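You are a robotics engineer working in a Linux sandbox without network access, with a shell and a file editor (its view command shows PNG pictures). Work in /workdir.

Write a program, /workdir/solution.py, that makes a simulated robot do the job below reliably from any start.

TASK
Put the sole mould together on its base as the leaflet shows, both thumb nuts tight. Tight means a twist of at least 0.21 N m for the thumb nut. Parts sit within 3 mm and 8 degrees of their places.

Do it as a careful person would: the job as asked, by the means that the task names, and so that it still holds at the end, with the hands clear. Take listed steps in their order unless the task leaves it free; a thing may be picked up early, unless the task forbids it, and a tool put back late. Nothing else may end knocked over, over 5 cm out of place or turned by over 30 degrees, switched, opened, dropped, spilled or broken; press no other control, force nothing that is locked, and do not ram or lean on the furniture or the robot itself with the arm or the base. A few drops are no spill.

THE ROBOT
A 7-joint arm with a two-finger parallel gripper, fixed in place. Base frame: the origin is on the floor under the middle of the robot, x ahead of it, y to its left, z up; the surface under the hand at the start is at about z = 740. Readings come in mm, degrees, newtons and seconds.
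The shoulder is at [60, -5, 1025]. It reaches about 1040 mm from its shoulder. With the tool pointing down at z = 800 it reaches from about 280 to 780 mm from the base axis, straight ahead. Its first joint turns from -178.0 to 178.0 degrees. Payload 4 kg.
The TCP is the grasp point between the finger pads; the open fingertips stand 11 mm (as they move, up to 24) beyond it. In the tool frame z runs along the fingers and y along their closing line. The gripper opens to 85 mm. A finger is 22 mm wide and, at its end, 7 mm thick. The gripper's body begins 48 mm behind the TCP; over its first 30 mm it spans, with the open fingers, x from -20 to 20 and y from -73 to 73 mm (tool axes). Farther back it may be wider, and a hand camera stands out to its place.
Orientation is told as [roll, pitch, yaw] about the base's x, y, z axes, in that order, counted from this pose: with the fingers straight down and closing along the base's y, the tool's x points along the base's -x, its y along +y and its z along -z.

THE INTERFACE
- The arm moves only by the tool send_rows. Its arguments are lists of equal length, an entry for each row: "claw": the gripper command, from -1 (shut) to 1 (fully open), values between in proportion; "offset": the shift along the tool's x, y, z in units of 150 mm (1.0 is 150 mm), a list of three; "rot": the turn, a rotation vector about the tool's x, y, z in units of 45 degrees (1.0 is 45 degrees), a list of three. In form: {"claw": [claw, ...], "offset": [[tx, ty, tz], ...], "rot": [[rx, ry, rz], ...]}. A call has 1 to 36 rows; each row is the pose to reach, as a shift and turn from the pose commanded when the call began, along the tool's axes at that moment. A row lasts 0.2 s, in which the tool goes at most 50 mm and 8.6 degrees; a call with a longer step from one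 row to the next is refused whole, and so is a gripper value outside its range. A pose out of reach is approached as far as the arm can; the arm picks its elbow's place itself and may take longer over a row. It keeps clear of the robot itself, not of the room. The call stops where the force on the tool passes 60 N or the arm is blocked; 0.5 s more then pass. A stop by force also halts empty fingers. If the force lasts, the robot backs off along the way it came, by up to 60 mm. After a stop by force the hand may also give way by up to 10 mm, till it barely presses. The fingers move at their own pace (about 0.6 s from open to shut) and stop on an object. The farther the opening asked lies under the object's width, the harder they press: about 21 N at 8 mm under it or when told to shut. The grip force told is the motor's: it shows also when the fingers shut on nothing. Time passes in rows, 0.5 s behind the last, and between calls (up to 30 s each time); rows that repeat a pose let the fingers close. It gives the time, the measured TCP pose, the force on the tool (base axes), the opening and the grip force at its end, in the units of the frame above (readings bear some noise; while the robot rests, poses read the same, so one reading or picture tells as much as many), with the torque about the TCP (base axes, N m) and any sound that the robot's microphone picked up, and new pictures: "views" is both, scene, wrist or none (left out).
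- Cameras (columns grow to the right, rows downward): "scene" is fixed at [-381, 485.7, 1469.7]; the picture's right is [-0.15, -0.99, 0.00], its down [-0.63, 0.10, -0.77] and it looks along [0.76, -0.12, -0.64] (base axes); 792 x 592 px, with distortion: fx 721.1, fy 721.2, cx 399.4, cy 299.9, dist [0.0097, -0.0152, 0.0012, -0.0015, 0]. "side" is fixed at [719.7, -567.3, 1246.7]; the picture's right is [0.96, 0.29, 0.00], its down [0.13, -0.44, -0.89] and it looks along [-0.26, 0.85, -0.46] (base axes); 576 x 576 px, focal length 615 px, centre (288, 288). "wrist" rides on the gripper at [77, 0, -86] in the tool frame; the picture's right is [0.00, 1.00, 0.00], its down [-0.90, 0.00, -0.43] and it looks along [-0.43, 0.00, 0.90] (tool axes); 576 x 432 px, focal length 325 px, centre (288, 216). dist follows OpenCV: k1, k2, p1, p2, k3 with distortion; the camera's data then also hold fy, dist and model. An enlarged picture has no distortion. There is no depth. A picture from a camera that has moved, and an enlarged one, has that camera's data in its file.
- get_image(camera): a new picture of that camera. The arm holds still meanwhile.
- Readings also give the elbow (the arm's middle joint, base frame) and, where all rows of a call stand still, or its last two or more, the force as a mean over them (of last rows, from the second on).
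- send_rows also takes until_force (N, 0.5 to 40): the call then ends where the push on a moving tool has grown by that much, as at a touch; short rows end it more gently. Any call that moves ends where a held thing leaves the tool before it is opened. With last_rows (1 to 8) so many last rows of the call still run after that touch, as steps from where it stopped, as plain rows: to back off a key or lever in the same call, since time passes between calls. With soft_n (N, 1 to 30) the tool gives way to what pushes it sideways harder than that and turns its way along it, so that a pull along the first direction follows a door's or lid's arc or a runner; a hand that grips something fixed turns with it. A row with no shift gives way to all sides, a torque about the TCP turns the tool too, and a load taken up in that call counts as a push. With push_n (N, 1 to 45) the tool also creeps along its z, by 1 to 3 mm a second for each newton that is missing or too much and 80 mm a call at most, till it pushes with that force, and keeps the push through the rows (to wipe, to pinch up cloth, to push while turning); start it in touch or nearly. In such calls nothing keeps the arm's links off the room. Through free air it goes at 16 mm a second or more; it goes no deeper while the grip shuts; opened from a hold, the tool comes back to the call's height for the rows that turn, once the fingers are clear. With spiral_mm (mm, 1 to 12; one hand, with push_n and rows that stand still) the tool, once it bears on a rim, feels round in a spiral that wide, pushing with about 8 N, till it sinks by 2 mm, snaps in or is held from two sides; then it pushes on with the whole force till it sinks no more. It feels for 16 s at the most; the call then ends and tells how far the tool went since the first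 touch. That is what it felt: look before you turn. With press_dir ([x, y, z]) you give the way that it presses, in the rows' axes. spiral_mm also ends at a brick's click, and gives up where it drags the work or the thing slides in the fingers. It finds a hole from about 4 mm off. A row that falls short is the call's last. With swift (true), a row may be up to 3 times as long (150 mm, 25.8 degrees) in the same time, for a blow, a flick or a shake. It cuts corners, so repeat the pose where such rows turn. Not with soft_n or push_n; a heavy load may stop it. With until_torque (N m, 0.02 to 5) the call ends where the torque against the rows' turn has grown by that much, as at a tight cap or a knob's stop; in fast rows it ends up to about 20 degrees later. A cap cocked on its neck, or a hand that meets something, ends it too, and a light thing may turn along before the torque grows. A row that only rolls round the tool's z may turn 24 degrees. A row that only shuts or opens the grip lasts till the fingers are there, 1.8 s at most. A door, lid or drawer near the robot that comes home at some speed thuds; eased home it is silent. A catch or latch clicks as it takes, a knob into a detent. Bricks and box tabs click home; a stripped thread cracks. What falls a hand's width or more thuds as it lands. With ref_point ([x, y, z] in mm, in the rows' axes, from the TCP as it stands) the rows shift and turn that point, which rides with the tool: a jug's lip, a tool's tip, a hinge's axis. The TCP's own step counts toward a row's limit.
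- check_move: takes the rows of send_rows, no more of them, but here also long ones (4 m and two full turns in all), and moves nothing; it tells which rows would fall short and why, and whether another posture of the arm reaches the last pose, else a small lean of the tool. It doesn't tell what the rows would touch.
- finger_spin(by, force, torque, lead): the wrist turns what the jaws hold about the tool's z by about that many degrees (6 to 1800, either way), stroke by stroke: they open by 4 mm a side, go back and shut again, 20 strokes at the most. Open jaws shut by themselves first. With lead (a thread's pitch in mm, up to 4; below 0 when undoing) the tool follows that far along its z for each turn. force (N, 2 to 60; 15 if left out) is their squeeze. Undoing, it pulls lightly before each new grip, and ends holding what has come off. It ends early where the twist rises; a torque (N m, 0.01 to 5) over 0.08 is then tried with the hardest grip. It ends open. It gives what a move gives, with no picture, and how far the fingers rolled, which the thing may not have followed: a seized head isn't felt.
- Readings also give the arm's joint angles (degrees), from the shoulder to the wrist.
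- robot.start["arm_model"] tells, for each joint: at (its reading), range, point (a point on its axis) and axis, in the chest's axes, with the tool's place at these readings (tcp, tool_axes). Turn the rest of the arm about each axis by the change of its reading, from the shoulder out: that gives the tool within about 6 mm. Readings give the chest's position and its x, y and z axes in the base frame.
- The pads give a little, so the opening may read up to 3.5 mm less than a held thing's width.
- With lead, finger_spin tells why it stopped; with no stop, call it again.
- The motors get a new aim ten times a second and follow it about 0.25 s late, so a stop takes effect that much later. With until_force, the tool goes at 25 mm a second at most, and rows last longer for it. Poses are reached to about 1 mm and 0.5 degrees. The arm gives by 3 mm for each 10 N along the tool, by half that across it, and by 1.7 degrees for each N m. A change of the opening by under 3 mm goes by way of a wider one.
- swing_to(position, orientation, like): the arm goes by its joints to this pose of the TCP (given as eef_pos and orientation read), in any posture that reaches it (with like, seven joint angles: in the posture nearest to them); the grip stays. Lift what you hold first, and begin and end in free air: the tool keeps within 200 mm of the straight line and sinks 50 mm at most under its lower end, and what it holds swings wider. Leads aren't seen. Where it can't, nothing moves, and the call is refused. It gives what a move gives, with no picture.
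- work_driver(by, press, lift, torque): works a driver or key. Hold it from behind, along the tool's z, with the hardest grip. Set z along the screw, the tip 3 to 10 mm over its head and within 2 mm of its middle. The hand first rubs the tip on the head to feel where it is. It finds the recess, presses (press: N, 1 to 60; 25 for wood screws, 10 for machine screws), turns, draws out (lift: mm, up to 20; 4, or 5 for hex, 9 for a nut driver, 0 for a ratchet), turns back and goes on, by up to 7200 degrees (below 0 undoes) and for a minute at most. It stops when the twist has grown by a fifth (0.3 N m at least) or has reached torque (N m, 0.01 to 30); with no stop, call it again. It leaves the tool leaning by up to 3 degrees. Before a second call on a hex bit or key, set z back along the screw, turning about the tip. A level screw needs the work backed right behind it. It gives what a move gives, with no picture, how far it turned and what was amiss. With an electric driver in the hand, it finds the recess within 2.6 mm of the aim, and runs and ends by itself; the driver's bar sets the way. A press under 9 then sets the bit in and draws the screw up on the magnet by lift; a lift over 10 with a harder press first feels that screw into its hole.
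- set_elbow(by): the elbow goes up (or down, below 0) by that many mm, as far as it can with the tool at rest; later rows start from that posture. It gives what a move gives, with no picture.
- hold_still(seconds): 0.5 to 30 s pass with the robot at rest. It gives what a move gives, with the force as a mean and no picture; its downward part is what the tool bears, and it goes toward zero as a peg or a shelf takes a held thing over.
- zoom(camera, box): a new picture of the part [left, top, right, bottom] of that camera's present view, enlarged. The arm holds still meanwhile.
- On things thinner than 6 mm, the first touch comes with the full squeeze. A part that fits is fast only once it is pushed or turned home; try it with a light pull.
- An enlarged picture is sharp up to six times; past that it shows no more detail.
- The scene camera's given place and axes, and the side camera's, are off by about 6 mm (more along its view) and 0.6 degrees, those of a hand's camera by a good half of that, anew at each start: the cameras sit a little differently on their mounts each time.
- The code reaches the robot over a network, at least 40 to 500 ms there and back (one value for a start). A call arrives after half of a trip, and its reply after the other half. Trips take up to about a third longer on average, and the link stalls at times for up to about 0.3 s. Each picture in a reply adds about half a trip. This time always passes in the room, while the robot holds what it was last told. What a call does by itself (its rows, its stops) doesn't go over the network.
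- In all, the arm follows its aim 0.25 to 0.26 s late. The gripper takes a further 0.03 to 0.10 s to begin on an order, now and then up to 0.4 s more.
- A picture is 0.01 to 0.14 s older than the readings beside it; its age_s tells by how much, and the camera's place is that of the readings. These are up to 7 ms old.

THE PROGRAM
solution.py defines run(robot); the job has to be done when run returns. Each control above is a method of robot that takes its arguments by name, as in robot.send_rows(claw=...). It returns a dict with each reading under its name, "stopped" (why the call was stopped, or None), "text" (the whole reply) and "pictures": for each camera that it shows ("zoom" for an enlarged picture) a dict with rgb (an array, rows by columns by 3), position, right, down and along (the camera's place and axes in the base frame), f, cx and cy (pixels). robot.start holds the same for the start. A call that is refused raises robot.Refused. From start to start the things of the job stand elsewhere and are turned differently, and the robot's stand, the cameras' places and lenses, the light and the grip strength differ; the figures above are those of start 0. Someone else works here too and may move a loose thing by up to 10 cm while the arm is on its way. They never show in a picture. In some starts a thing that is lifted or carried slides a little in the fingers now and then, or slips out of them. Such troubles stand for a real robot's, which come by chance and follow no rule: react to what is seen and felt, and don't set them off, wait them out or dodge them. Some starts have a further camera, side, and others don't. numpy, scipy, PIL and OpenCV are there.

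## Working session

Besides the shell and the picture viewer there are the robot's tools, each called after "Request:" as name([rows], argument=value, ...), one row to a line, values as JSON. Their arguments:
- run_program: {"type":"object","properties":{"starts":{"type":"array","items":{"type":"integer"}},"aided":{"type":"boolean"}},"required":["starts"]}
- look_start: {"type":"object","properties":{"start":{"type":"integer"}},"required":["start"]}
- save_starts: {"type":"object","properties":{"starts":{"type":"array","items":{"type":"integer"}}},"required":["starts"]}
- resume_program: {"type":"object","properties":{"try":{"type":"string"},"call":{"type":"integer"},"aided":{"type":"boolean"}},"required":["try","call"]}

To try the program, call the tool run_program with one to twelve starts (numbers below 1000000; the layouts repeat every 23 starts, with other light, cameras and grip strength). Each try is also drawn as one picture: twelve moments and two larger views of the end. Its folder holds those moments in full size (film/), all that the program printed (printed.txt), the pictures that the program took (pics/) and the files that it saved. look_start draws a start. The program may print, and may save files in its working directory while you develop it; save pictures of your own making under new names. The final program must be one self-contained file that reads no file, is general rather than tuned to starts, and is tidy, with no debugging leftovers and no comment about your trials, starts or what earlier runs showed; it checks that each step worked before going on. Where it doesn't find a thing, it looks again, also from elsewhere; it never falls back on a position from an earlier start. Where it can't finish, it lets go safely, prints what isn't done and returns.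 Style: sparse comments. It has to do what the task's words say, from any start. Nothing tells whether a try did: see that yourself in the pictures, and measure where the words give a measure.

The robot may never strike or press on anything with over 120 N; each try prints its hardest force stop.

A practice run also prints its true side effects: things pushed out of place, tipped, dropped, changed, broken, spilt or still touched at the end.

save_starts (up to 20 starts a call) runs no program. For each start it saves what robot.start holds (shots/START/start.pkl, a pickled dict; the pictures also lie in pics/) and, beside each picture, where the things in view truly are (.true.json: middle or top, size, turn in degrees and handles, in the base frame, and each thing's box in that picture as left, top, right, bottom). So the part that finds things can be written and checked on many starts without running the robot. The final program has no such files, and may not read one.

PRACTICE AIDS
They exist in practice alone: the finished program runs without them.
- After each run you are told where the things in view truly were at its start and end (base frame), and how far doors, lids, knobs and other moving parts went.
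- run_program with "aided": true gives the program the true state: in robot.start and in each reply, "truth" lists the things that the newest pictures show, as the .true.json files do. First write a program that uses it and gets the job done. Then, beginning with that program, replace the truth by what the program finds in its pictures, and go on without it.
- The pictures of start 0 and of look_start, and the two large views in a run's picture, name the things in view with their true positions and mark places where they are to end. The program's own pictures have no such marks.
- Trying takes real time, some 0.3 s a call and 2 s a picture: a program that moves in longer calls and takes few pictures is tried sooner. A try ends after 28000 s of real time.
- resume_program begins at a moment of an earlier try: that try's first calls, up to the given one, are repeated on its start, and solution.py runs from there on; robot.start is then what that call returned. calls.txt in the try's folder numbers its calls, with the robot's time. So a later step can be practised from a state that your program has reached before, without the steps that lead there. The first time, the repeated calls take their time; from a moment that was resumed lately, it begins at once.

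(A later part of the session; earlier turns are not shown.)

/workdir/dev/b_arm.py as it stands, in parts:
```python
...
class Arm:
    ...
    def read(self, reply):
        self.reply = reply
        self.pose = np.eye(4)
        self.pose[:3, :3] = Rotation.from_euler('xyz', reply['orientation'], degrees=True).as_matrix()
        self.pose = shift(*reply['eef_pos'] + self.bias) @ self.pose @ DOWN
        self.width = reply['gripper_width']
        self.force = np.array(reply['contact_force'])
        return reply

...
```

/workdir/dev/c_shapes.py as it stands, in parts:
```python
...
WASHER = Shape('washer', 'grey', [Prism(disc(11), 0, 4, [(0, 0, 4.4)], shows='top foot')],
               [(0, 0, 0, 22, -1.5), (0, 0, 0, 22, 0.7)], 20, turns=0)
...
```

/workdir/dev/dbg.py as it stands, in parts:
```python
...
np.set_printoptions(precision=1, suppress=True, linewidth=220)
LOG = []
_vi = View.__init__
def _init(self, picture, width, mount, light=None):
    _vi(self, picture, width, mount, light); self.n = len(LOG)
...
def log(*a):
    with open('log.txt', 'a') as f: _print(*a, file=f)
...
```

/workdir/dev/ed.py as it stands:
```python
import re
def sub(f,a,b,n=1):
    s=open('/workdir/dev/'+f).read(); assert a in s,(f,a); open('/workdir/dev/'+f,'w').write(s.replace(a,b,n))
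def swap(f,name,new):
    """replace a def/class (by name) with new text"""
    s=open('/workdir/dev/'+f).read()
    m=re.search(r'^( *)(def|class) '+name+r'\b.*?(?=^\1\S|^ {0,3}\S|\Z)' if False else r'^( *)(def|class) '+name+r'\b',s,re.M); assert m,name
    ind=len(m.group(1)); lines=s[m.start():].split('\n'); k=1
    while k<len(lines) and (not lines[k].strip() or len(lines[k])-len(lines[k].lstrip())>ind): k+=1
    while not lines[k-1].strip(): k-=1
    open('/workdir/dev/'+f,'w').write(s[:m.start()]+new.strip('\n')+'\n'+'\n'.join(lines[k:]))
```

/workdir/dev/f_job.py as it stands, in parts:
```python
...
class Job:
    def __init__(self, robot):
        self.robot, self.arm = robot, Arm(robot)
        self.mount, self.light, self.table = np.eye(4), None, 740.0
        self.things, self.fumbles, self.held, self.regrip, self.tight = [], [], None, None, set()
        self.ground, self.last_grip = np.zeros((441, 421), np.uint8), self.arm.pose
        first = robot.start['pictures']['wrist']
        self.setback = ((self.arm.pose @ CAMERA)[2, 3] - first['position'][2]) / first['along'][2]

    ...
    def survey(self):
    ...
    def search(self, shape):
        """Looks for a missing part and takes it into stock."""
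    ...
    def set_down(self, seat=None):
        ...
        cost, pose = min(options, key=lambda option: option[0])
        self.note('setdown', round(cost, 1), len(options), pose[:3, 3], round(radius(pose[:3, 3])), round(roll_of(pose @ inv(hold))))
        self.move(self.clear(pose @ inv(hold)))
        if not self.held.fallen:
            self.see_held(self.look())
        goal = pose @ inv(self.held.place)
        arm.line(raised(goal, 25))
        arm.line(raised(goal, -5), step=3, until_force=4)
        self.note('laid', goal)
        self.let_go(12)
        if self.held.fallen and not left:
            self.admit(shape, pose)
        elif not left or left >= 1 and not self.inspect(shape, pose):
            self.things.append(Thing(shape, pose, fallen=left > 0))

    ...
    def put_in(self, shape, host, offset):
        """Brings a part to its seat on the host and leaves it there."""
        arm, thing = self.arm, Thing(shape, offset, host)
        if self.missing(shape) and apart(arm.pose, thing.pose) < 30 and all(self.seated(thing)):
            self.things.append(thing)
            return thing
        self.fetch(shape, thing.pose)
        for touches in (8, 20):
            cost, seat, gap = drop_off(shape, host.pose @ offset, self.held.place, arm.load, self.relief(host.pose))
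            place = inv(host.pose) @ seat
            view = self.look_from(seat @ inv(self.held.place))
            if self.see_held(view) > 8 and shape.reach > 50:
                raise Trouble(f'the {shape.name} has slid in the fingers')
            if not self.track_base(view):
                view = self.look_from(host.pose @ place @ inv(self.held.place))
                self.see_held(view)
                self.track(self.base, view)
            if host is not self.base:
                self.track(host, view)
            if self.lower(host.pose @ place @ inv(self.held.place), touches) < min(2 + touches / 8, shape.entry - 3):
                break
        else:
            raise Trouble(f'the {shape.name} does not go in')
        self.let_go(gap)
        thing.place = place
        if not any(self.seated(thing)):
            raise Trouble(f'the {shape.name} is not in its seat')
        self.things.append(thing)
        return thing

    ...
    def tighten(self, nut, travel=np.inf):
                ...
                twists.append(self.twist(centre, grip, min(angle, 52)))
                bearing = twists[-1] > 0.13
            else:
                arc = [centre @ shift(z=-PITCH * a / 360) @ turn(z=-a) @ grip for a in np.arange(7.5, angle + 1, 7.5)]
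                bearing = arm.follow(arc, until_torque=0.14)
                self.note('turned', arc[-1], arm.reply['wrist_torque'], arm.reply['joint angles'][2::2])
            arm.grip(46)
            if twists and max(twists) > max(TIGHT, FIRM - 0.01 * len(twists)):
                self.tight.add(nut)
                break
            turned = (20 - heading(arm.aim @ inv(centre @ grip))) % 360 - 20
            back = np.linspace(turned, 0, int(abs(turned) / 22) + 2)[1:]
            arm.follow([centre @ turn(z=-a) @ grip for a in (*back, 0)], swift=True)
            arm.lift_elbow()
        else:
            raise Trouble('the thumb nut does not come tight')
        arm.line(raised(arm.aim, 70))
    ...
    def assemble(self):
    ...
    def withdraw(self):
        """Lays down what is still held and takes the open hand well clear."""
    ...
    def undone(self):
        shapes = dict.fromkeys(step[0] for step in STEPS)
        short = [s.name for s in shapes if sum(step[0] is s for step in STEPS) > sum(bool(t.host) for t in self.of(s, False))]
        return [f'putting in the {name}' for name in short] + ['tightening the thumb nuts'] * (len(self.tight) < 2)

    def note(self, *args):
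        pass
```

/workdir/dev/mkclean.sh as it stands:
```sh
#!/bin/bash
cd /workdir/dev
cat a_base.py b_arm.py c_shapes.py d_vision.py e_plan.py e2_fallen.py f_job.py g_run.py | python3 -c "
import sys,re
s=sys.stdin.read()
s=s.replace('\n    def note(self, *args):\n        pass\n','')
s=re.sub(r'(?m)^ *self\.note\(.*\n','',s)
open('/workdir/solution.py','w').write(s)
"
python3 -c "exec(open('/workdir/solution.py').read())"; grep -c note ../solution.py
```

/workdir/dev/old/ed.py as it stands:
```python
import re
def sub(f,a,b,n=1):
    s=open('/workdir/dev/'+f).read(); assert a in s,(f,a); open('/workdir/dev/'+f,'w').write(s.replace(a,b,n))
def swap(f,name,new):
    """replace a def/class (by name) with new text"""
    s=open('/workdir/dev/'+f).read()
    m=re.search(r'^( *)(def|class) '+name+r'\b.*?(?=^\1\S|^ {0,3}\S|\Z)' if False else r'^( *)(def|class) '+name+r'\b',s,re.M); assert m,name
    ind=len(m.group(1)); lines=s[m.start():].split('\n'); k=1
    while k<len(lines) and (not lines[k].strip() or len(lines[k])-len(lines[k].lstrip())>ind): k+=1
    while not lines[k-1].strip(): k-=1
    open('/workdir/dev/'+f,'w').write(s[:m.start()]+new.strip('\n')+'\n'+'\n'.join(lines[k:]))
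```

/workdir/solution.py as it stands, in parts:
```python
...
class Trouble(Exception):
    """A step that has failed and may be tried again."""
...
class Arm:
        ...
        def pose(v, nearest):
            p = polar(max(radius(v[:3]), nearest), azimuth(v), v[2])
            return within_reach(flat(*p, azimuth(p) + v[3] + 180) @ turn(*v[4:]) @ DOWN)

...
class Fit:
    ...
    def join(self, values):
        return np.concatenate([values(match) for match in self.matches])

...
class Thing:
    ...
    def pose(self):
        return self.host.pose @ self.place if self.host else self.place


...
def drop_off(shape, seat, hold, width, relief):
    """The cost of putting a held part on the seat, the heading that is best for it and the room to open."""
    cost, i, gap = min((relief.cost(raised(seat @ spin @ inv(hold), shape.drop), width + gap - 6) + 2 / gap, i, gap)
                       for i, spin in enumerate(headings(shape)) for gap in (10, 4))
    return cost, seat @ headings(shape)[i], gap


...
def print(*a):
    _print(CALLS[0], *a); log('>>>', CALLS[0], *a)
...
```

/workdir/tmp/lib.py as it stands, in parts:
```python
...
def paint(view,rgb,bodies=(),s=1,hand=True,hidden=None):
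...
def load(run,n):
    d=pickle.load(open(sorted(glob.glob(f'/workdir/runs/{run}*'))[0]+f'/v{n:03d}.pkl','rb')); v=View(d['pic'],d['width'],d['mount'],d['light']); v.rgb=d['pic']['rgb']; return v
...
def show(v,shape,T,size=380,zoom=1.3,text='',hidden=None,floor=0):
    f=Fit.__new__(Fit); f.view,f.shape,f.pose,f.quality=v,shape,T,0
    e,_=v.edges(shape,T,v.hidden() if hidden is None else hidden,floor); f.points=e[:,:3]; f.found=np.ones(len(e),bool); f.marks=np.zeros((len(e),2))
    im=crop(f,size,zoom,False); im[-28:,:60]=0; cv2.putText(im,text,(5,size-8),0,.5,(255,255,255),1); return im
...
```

Request:
run_program(starts=[116,117,120])

```text
start 116: the program ran to its end; ended at 192 s after 99 calls; force stops 0; side effects: none; picture: runs/041_start116/film.png
truly, at the start (base frame, mm): mould base middle [483.0, 538.0, 776.0], turned -23.0 degrees; heel insert middle [332.0, 474.0, 746.0], turned 4.0 degrees; waist insert middle [527.0, 142.0, 746.0], turned -80.0 degrees; ball insert middle [403.0, 379.0, 746.0], turned -109.0 degrees; toe insert middle [297.0, 384.0, 746.0], turned 132.0 degrees; heel core middle [190.0, 494.0, 744.0], turned -69.0 degrees; size plug middle [236.0, 443.0, 750.0], turned 62.0 degrees; guide pin middle [559.0, 312.0, 769.0], turned -47.0 degrees; guide pin middle [593.0, 275.0, 769.0], turned -47.0 degrees; guide pin middle [627.0, 238.0, 769.0], turned -47.0 degrees; guide pin middle [661.0, 202.0, 769.0], turned -47.0 degrees; side frame middle [205.0, 652.0, 752.0], turned -48.0 degrees; side frame middle [297.0, 775.0, 752.0], turned 168.0 degrees; mould lid middle [773.0, 328.0, 752.0], turned -136.0 degrees; sprue bush middle [419.0, 240.0, 753.0], turned 129.0 degrees; washer middle [539.0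, 259.0, 769.0], turned -47.0 degrees
truly, at the end (base frame, mm): mould base middle [483.0, 538.0, 776.0], turned -23.0 degrees; heel insert middle [332.0, 474.0, 746.0], turned 4.0 degrees; waist insert middle [468.0, 541.0, 766.0], turned -23.0 degrees; ball insert middle [403.0, 379.0, 746.0], turned -109.0 degrees; toe insert middle [297.0, 384.0, 746.0], turned 132.0 degrees; heel core middle [190.0, 494.0, 744.0], turned -69.0 degrees; size plug middle [236.0, 443.0, 750.0], turned 62.0 degrees; guide pin middle [563.0, 311.0, 769.0], turned -47.0 degrees; guide pin middle [597.0, 275.0, 769.0], turned -47.0 degrees; guide pin middle [631.0, 238.0, 769.0], turned -47.0 degrees; guide pin middle [665.0, 201.0, 769.0], turned -47.0 degrees; side frame middle [205.0, 652.0, 752.0], turned -48.0 degrees; side frame middle [297.0, 775.0, 752.0], turned 168.0 degrees; mould lid middle [773.0, 328.0, 752.0], turned -136.0 degrees; sprue bush middle [419.0, 240.0, 753.0], turned 129.0 degrees; washer middle [491.0, 360.0, 742.0], turned 43.0 degrees
32 cost 0.33207708570821737
54 state [(0, False), (0, np.False_)]
60 fetched 21.8
88 waist in
96 lid held 32.1

start 117: the program ran to its end; ended at 281 s after 145 calls; force stops 0; side effects: none; picture: runs/041_start117/film.png
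truly, at the start (base frame, mm): mould base middle [409.0, 524.0, 776.0], turned 135.0 degrees; heel insert middle [432.0, 82.0, 746.0], turned -95.0 degrees; waist insert middle [559.0, 268.0, 746.0], turned 145.0 degrees; ball insert middle [268.0, 386.0, 746.0], turned -150.0 degrees; toe insert middle [591.0, 88.0, 746.0], turned -6.0 degrees; heel core middle [199.0, 291.0, 744.0], turned 41.0 degrees; size plug middle [306.0, 663.0, 750.0], turned -29.0 degrees; guide pin middle [444.0, 277.0, 769.0], turned -45.0 degrees; guide pin middle [479.0, 241.0, 769.0], turned -45.0 degrees; guide pin middle [515.0, 206.0, 769.0], turned -45.0 degrees; guide pin middle [550.0, 170.0, 769.0], turned -45.0 degrees; side frame middle [99.0, 516.0, 752.0], turned -161.0 degrees; side frame middle [203.0, 719.0, 752.0], turned -129.0 degrees; mould lid middle [694.0, 278.0, 752.0], turned -46.0 degrees; sprue bush middle [645.0, 124.0, 753.0], turned 113.0 degrees; washer middle [426.0, 224.0, 769.0], turned -45.0 degrees
truly, at the end (base frame, mm): mould base middle [409.0, 524.0, 776.0], turned 135.0 degrees; heel insert middle [432.0, 82.0, 746.0], turned -95.0 degrees; waist insert middle [421.0, 515.0, 766.0], turned 135.0 degrees; ball insert middle [268.0, 386.0, 746.0], turned -150.0 degrees; toe insert middle [591.0, 88.0, 746.0], turned -6.0 degrees; heel core middle [199.0, 291.0, 744.0], turned 41.0 degrees; size plug middle [306.0, 663.0, 750.0], turned -29.0 degrees; guide pin middle [444.0, 277.0, 769.0], turned -45.0 degrees; guide pin middle [480.0, 241.0, 769.0], turned -45.0 degrees; guide pin middle [515.0, 206.0, 769.0], turned -45.0 degrees; guide pin middle [550.0, 170.0, 769.0], turned -45.0 degrees; side frame middle [99.0, 521.0, 752.0], turned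 -161.0 degrees; side frame middle [203.0, 719.0, 752.0], turned -129.0 degrees; mould lid middle [694.0, 278.0, 752.0], turned -46.0 degrees; sprue bush middle [645.0, 124.0, 753.0], turned 113.0 degrees; washer middle [375.0, 350.0, 742.0], turned 178.0 degrees
32 cost 0.41089795042545346
52 state [(0, False), (90, True)]
83 fetched 21.9
100 Trying again: the part slipped out of the fingers.
134 waist in
142 lid held 31.9

start 120: the program ran to its end; ended at 525 s after 228 calls; force stops 0; side effects: sm washer0 on the floor; picture: runs/041_start120/film.png
truly, at the start (base frame, mm): mould base middle [554.0, 235.0, 776.0], turned -27.0 degrees; heel insert middle [387.0, 183.0, 746.0], turned 66.0 degrees; waist insert middle [543.0, -27.0, 746.0], turned 77.0 degrees; ball insert middle [153.0, 477.0, 746.0], turned -170.0 degrees; toe insert middle [491.0, 448.0, 746.0], turned -74.0 degrees; heel core middle [236.0, 368.0, 744.0], turned -59.0 degrees; size plug middle [442.0, 169.0, 750.0], turned -120.0 degrees; guide pin middle [668.0, 39.0, 769.0], turned -45.0 degrees; guide pin middle [704.0, 3.0, 769.0], turned -45.0 degrees; guide pin middle [739.0, -32.0, 769.0], turned -45.0 degrees; guide pin middle [774.0, -67.0, 769.0], turned -45.0 degrees; side frame middle [279.0, 405.0, 752.0], turned -45.0 degrees; side frame middle [448.0, 568.0, 752.0], turned 68.0 degrees; mould lid middle [896.0, 92.0, 752.0], turned -115.0 degrees; sprue bush middle [762.0, -211.0, 753.0], turned 81.0 degrees; washer middle [651.0, -14.0, 769.0], turned -45.0 degrees
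truly, at the end (base frame, mm): mould base middle [554.0, 235.0, 776.0], turned -27.0 degrees; heel insert middle [387.0, 183.0, 746.0], turned 66.0 degrees; waist insert middle [540.0, 238.0, 766.0], turned -28.0 degrees; ball insert middle [153.0, 477.0, 746.0], turned -170.0 degrees; toe insert middle [491.0, 448.0, 746.0], turned -74.0 degrees; heel core middle [236.0, 368.0, 744.0], turned -59.0 degrees; size plug middle [442.0, 169.0, 750.0], turned -120.0 degrees; guide pin middle [672.0, 39.0, 769.0], turned -46.0 degrees; guide pin middle [708.0, 4.0, 769.0], turned -46.0 degrees; guide pin middle [743.0, -32.0, 769.0], turned -46.0 degrees; guide pin middle [778.0, -67.0, 769.0], turned -46.0 degrees; side frame middle [279.0, 405.0, 752.0], turned -45.0 degrees; side frame middle [448.0, 568.0, 752.0], turned 68.0 degrees; mould lid middle [895.0, 91.0, 752.0], turned -115.0 degrees; sprue bush middle [762.0, -211.0, 753.0], turned 81.0 degrees; washer middle [532.0, -126.0, 10.0], turned -102.0 degrees
34 cost 0.03746590441308634
55 state [(0, False), (90, True)]
60 Trying again: the fingers missed the washer.
195 FAIL Stuck('the washer was not found')
217 waist in
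225 lid held 60.1
```

```bash
cd /workdir/runs; sed -n '/>>> 32/,/>>> 83/p' 041_start117/log.txt | cut -c1-170; echo;  sed -n '/>>> 34/,$p' 041_start120/log.txt | cut -c1-220 | head -14; sed -n '55,61p' 041_start120/joints.txt | cut -c1-200;  sed -n '52,58p' 041_start117/joints.txt | cut -c1-200; cd ../tmp; cat > t2.py <<'E'
from lib import *
import re
L=open('/workdir/runs/041_start120/log.txt').read()
n=int(re.search(r'inspect v(\d+) washer',L)[1]); P=pickle.load(open(glob.glob('/workdir/runs/041_start120/regrip5*.pkl')[0],'rb'))['pose']
ims=[]
for k in range(n-2,n+4):
    v=load('041_start120',k); ims.append(show(v,WASHER,P,380,3,str(k)) if k<=n else cv2.resize(paint(v,v.rgb,[(WASHER,P)]),(506,380))[:,63:443])
cv2.imwrite('o.png',np.vstack([np.hstack(ims[i:i+3]) for i in range(0,6,3)]))
E
OMP_NUM_THREADS=1 python3 t2.py
```

```text
>>> 32 cost 0.41089795042545346
 34 seen    v16 washer [-0.8  0.4  0.2] [426.4 223.6 767.3]
 38 grip    err [ 0.4  0.5 -0.1] [ 0.   0.2 -0. ] F [1.2 1.3 4.5] w 20.4 32.7 t 73.0
 38 setdown 100.9 25 [376.4 348.9 750.9] 471 -5
    ! 41 send_rows stopped in row 3: the arm was blocked (hand on something outside); the commanded pose is now the measured one [] [360.6, 364.5, 808.2]
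 42 laid    err [ 0.4  8.2 51.4] [1.7 0.  1.7] F [-1.1  0.9  1.1] w 20.4 31.9 t 83.2
 52 inspect v19 washer 0.01 0.01 0.65 [394.6 350.4 749.7] [47.7 87.9  0.7]
>>> 52 state [(0, False), (90, True)]
 52 regrip  washer cost 11.5 left 0.6 w 22 open 40 pick tilt 0 roll 15 put tilt 45
 56 grip    err [-0.2 -0.1 -1.5] [ 0.1 -0.   0. ] F [-0.1 -0.2  0.5] w 20.1 33.8 t 111.7
 56 setdown 0.3 6 [375.9 349.  747.7] 471 121
 60 laid    err [0.4 0.3 0.3] [-0.  -0.1 -0. ] F [-0.2 -0.6  0.1] w 20.1 33.9 t 123.5
 72 found   v22 washer 0.98 [377.5 349.3 742.5] 2
 78 inspect v25 washer 0.90 0.85 [377.5 349.2 742. ] [  0.4  -0.3 100. ]
 78 plan    cost 1.49 w22 tilt 0 lean 0 open 38 
 80 seen    v26 washer [-0.3 -0.2 -0.1] [377.5 348.8 740. ]
 83 grip    err [-0.6 -0.3 -0.8] [0.  0.  0.1] F [-1.  -0.3  2.3] w 21.9 34.6 t 170.8
>>> 83 fetched 21.9

>>> 34 cost 0.03746590441308634
 36 seen    v16 washer [-0.2 -0.1 -0. ] [652.3 -14.9 767.9]
 40 grip    err [-0.7 -0.4 -0.8] [ 0.2 -0.1  0. ] F [ 2.  -0.1  1.9] w 20.5 24.7 t 80.1
 40 setdown 100.9 25 [556.4  68.  751.6] 501 -5
    ! 41 send_rows None ['out of reach, approached as far as the arm can: row 11 (row 11: joint 6 at its end (1 is at the shoulder); short by 9.0 mm and 5.0 degrees)'] [599.5, 12.6, 843.9]
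    ! 42 send_rows None ['out of reach, approached as far as the arm can: row 2 (row 2: joint 6 at its end (1 is at the shoulder); short by 6.0 mm and 6.0 degrees)'] [597.0, 12.8, 847.2]
    ! 43 send_rows None ['out of reach, approached as far as the arm can: row 1 (row 1: joint 6 at its end (1 is at the shoulder); short by 7.0 mm and 6.0 degrees)'] [594.1, 13.9, 847.3]
    ! 44 send_rows None ['out of reach, approached as far as the arm can: row 1 (row 1: joint 6 at its end (1 is at the shoulder); short by 4.0 mm and 4.0 degrees)'] [592.6, 16.4, 844.9]
    ! 45 send_rows None ['out of reach, approached as far as the arm can: row 4 (row 4: joint 6 at its end (1 is at the shoulder); short by 5.0 mm and 3.0 degrees)'] [590.1, 21.9, 839.3]
 45 laid    err [ 37.1 -67.8  87. ] [ 55.9 -70.2  23.4] F [-0.1  0.   0.7] w 20.5 24.4 t 89.1
    ! 47 send_rows None ['heard: thud'] [590.1, 21.7, 839.2]
    ! 48 send_rows None ['out of reach, approached as far as the arm can: row 1 (row 1: joint 6 at its end (1 is at the shoulder); short by 24.0 mm and 1.0 degrees)', 'heard: thud, thud'] [592.9, 23.1, 844.1]
    ! 49 send_rows None ['heard: thud'] [555.4, 58.4, 873.3]
 55 inspect v19 washer 0.00 0.00 [555.1  69.6 751.6] [-61.6  78.8   0. ]
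55 get_image None None None None
56 send_rows [556.3, 68.2, 849.7] [9.7, 37.6, 3.4, 91.5, -2.9, 51.0, -57.1] 40.4 [-0.1, -0.1, -0.8]
57 send_rows [555.3, 67.7, 815.0] [9.6, 40.7, 3.3, 93.6, -3.2, 45.8, -56.7] 40.4 [0.3, 0.1, -0.4]
58 send_rows [555.2, 66.7, 771.4] [9.4, 45.0, 3.2, 95.1, -3.7, 40.0, -56.2] 40.4 [0.1, 0.7, 0.9]
59 send_rows [555.2, 66.6, 771.4] [9.5, 45.0, 3.3, 95.1, -3.9, 40.0, -56.5] 0.0 [-0.1, -0.6, 0.4]
60 send_rows [555.1, 66.6, 771.4] [9.5, 45.0, 3.3, 95.1, -3.9, 40.0, -56.5] 40.0 [-0.5, 0.1, -0.7]
61 send_rows [556.6, 66.0, 848.2] [9.3, 37.9, 2.9, 91.4, -2.2, 50.9, -57.9] 40.0 [0.2, 0.1, 0.0]
52 get_image None None None None
53 send_rows [396.7, 353.1, 850.7] [34.9, 37.6, -17.6, 94.2, 13.6, 50.0, 3.6] 39.4 [-0.2, 0.2, 0.0]
54 send_rows [396.4, 353.6, 813.5] [35.7, 41.0, -16.4, 96.0, 14.9, 44.7, 2.6] 39.4 [-0.2, -0.2, 0.3]
55 send_rows [395.9, 353.3, 771.7] [36.8, 45.1, -14.8, 97.6, 16.4, 39.0, 1.4] 39.4 [0.1, 0.5, -0.3]
56 send_rows [395.8, 353.4, 771.7] [36.8, 45.1, -14.8, 97.6, 16.3, 39.0, 1.4] 20.1 [-0.1, -0.2, 0.5]
57 send_rows [386.5, 347.2, 849.4] [5.9, 73.7, -62.7, 64.1, 19.7, 89.7, 112.3] 20.1 [0.6, -0.3, 0.0]
58 set_elbow [386.9, 347.1, 849.6] [22.3, 59.7, -14.9, 65.1, -17.5, 89.5, 139.6] 20.1 [0.6, -0.3, -0.3]
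```

View /workdir/tmp/o.png

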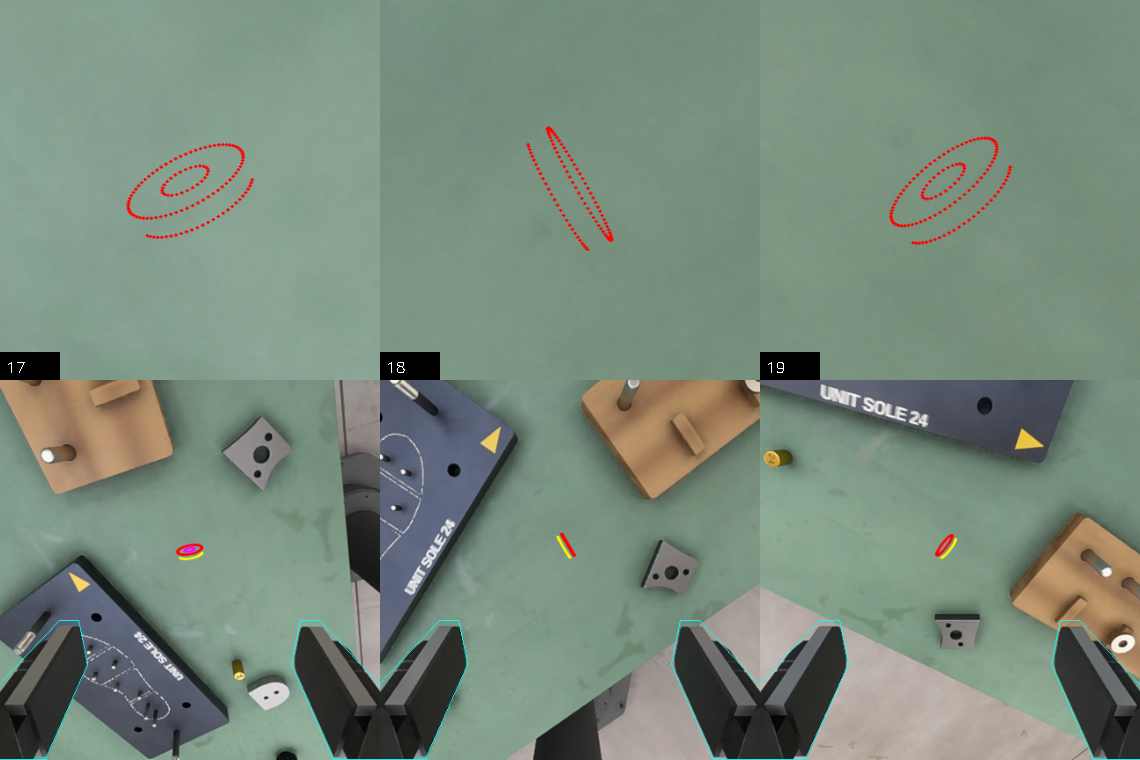

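```bash
cd /workdir/dev; cat > /tmp/x.py <<'E'
from ed import *
sub('f_job.py','''        self.note('laid', goal)
''','''        self.note('laid', goal)
        if not arm.reply['stopped'] and arm.pose[2, 3] > goal[2, 3] + 12:
            self.fumbles.append(goal)
            raise Trouble(f'the hand does not get down to the table with the {shape.name}')
''')
s=open('f_job.py').read().rstrip('\n')+'\n'; open('f_job.py','w').write(s)
s=open('g_run.py').read().lstrip('\n'); open('g_run.py','w').write('\n\n'+s)
E
PYTHONPATH=. python3 /tmp/x.py; ./mkclean.sh; cd ..; wc solution.py; python3 -m pyflakes solution.py 2>&1 | head; python3 - <<'E'
import ast,re
s=open('/workdir/solution.py').read(); t=ast.parse(s)
print('triple blanks',len(re.findall(r'\n\n\n\n',s)),'max line',max(map(len,s.splitlines())))
names=[n.name for n in ast.walk(t) if isinstance(n,(ast.FunctionDef,ast.ClassDef))]+[x.id for n in t.body if isinstance(n,ast.Assign) for x in ast.walk(n) if isinstance(x,ast.Name) and isinstance(x.ctx,ast.Store)]
print('unused',[n for n in set(names) if len(re.findall(r'\b'+n+r'\b',s))<2])
for f in ast.walk(t):
    if isinstance(f,ast.FunctionDef):
        st={x.id for x in ast.walk(f) if isinstance(x,ast.Name) and isinstance(x.ctx,ast.Store)}|{a.arg for a in f.args.args}; ld={x.id for x in ast.walk(f) if isinstance(x,ast.Name) and isinstance(x.ctx,ast.Load)}
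        if st-ld-{'_','self'}: print(f.name,st-ld-{'_','self'})
at={x.attr for x in ast.walk(t) if isinstance(x,ast.Attribute) and isinstance(x.ctx,ast.Store)}-{x.attr for x in ast.walk(t) if isinstance(x,ast.Attribute) and isinstance(x.ctx,ast.Load)}; print('attrs',at)
print(re.findall(r'open\(|pickle|truth|import .*',s))
print(len(re.findall(r'[^\n]\n\n(?:def|class|@|# ---)',s)), re.findall(r'[^\n]*\n\n(?:def|class|@|# ---)[^\n]*',s)[:0])
E
grep -n '#' solution.py | grep -v -- '-----'; tail -22 solution.py
```

```text
0
 1816 12370 97127 solution.py
python3.13: No module named pyflakes
triple blanks 0 max line 148
unused ['run']
put_in {'cost'}
attrs {'force'}
['import copy', 'import lru_cache', 'import chain, islice, product', 'import cv2', 'import numpy as np', 'import least_squares', 'import cKDTree', 'import Rotation']
2 []
375:# The base where its brass mark, which tells the toe's end, is out of sight.
427:# In the leaflet's order: the part, the part that takes it, and its seat there.
441:# log(red / green), log(blue / green), tolerance, least and most brightness against the table
898:# What counts as left to do, in quarter turns, for a flat part that is let go leaning and tips over by itself.
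935:            # Steel that doesn't lie level mirrors the table and looks dark.
1135:        # The fingertips ride up over a slim round part unless they reach well past its axis.
1418:        # Beside what isn't table, such as the leaflet with its pictures of the parts, a find has to be surer.
1786:                # One nut alone would lever the lid up: it stops short of its washer till the other one bears.
            self.recover()
        except (Trouble, Stuck, self.robot.Refused):
            if self.arm.load:
                self.arm.line(raised(self.arm.aim, -300), step=5, until_force=4)
                self.let_go(12)
        self.arm.line(within_reach(raised(self.clear(self.arm.aim), 90)), opening=85)

    def undone(self):
        shapes = dict.fromkeys(step[0] for step in STEPS)
        short = [s.name for s in shapes if sum(step[0] is s for step in STEPS) > sum(bool(t.host) for t in self.of(s, False))]
        return [f'putting in the {name}' for name in short] + ['tightening the thumb nuts'] * (len(self.tight) < 2)


def run(robot):
    job = Job(robot)
    try:
        job.survey()
        job.assemble()
    except (Stuck, robot.Refused) as reason:
        print(f'Giving up: {reason}.')
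    job.withdraw()
    print('Not done: ' + ', '.join(job.undone()) + '.' if job.undone() else 'The mould is together and both thumb nuts are tight.')
```

```bash
cd /workdir/dev; cat > /tmp/x.py <<'E'
from ed import *
sub('f_job.py','cost, seat, gap = drop_off(shape, host.pose','_, seat, gap = drop_off(shape, host.pose')
sub('b_arm.py',"        self.force = np.array(reply['contact_force'])\n",'')
sub('dbg.py','LOG = []\n',"LOG = []\nArm.force = property(lambda self: np.array(self.reply['contact_force']))\n")
sub('f_job.py','[], [], None, None, set()','[], [], None, None, {}')
sub('f_job.py','self.tight.add(nut)','self.tight[nut] = max(twists)')
open('g_run.py','w').write('''

def run(robot):
    job = Job(robot)
    try:
        job.survey()
        job.assemble()
    except Exception as reason:
        print(f'Giving up: {reason}.')
    job.withdraw()
    if job.undone():
        print('Not done: ' + ', '.join(job.undone()) + '.')
    else:
        print('The mould is together; the thumb nuts hold {:.2f} and {:.2f} N m.'.format(*job.tight.values()))
''')
E
PYTHONPATH=. python3 /tmp/x.py; ./mkclean.sh; cd ..; python3 - <<'E'
import re
s=open('/workdir/solution.py').read()
print(re.findall(r'[^\n]+\n\n(?:def|class|@|# ---)[^\n]*',s))
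E
grep -n "force\b" solution.py | grep -v until_force; sed -n '/^class Match/,/^def plan_view/p' solution.py | head -80
```

```text
0
['# ---------------------------------------------------------------- geometry\n\ndef shift(x=0.0, y=0.0, z=0.0):', '# ---------------------------------------------------------------- parts\n\ndef disc(r, x=0.0, y=0.0):']
class Match:
    """A shape's edges in a view, each with the picture's nearest edge within some pixels."""

    def __init__(self, view, hidden, shape, T, floor, span, stage):
        self.view, self.scale = view, view.f / norm(T[:3, 3] - view.eye)
        self.pixels = np.geomspace(max(span * self.scale, 2.5), max(1.35 + view.tolerance, 0.6 * self.scale), 4)[stage]
        edges, self.seen = view.edges(shape, T, hidden, floor)
        self.points, self.kinds = edges[:, :3], edges[:, 6]
        if len(edges):
            self.marks, self.normals, self.found = view.nearest_edges(
                apply(T, self.points), edges[:, 3:6] @ T[:3, :3].T, self.pixels)

    def miss(self, T):
        return ((self.view.project(apply(T, self.points)) - self.marks) * self.normals).sum(1)

    def good(self, T):
        return self.found & (abs(self.miss(T)) < self.view.tolerance + 0.25 * self.scale)


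class Fit:
    """A shape's pose drawn onto the edges in a view and in more (view, hidden) pairs.

    Slack is how far it may stray, in its own axes.
    """

    def __init__(self, view, shape, guess, slack=LEVEL, hidden=None, span=3.0, floor=0, more=()):
        sights = [(view, view.hidden() if hidden is None else hidden), *more]
        stiffness = np.diag(1 / np.square(np.array(slack, float) * [1, 1, 1, 1, 1, 1 if shape.turns else 1e-4]))
        self.shape, self.view, self.pose, self.quality, self.support = shape, view, guess, 0.0, 0.0
        for stage in range(4):
            matches = [Match(*sight, shape, self.pose, floor, span, stage) for sight in sights]
            self.seen, self.matches = np.mean([m.seen for m in matches]), [m for m in matches if len(m.points) >= 10]
            if not self.matches:
                return
            found, pixels = self.join(lambda m: m.found), self.join(lambda m: m.pixels + 0 * m.kinds)
            for _ in range(4):
                miss = self.miss(self.pose)
                slopes = np.array([self.miss(self.pose @ nudge) - miss for nudge in NUDGES]) / 0.01
                weighted = slopes * found / (1 + (4 * miss / pixels) ** 2)
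                strayed = unscrew(inv(guess) @ self.pose)
                self.pose = self.pose @ screw(-np.linalg.solve(weighted @ slopes.T + stiffness,
                                                               weighted @ miss + stiffness @ strayed))
        good, kinds = self.join(lambda m: m.good(self.pose)), self.join(lambda m: m.kinds)
        shares = [good[kinds == kind].mean() for kind in (0, 1) if (kinds == kind).sum() > 8]
        self.support = good.mean()
        self.quality = float(np.mean(shares) + min(shares)) / 2 if shares else 0.0

    def join(self, values):
        return np.concatenate([values(match) for match in self.matches])

    def miss(self, T):
        return self.join(lambda m: m.miss(T))

    def tint(self, colour, xy, z):
        uv = self.view.project(apply(self.pose, lifted(xy, z)))
        seen = sample(self.view.hand, uv, 1) == 0
        return sample(self.view.colour(colour), uv)[seen].mean() if seen.any() else 0.5

    def looks_right(self):
        shape = self.shape
        spot = not shape.spot or self.tint(shape.spot[2], disc(1.5, *shape.spot[:2]), shape.face.high) > 0.6
        return spot and self.tint(shape.colour, shape.skin, shape.face.high) > 0.5


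def plan_view(view, low, high, cell, z):
```

```bash
cd /workdir/dev; mkdir -p old11; cp [a-g]*_*.py old11/; cp ../solution.py clean_v1.py; md5sum ../solution.py
```

```text
20c2b7982aec8b466bb0cd79839623c3  ../solution.py
```

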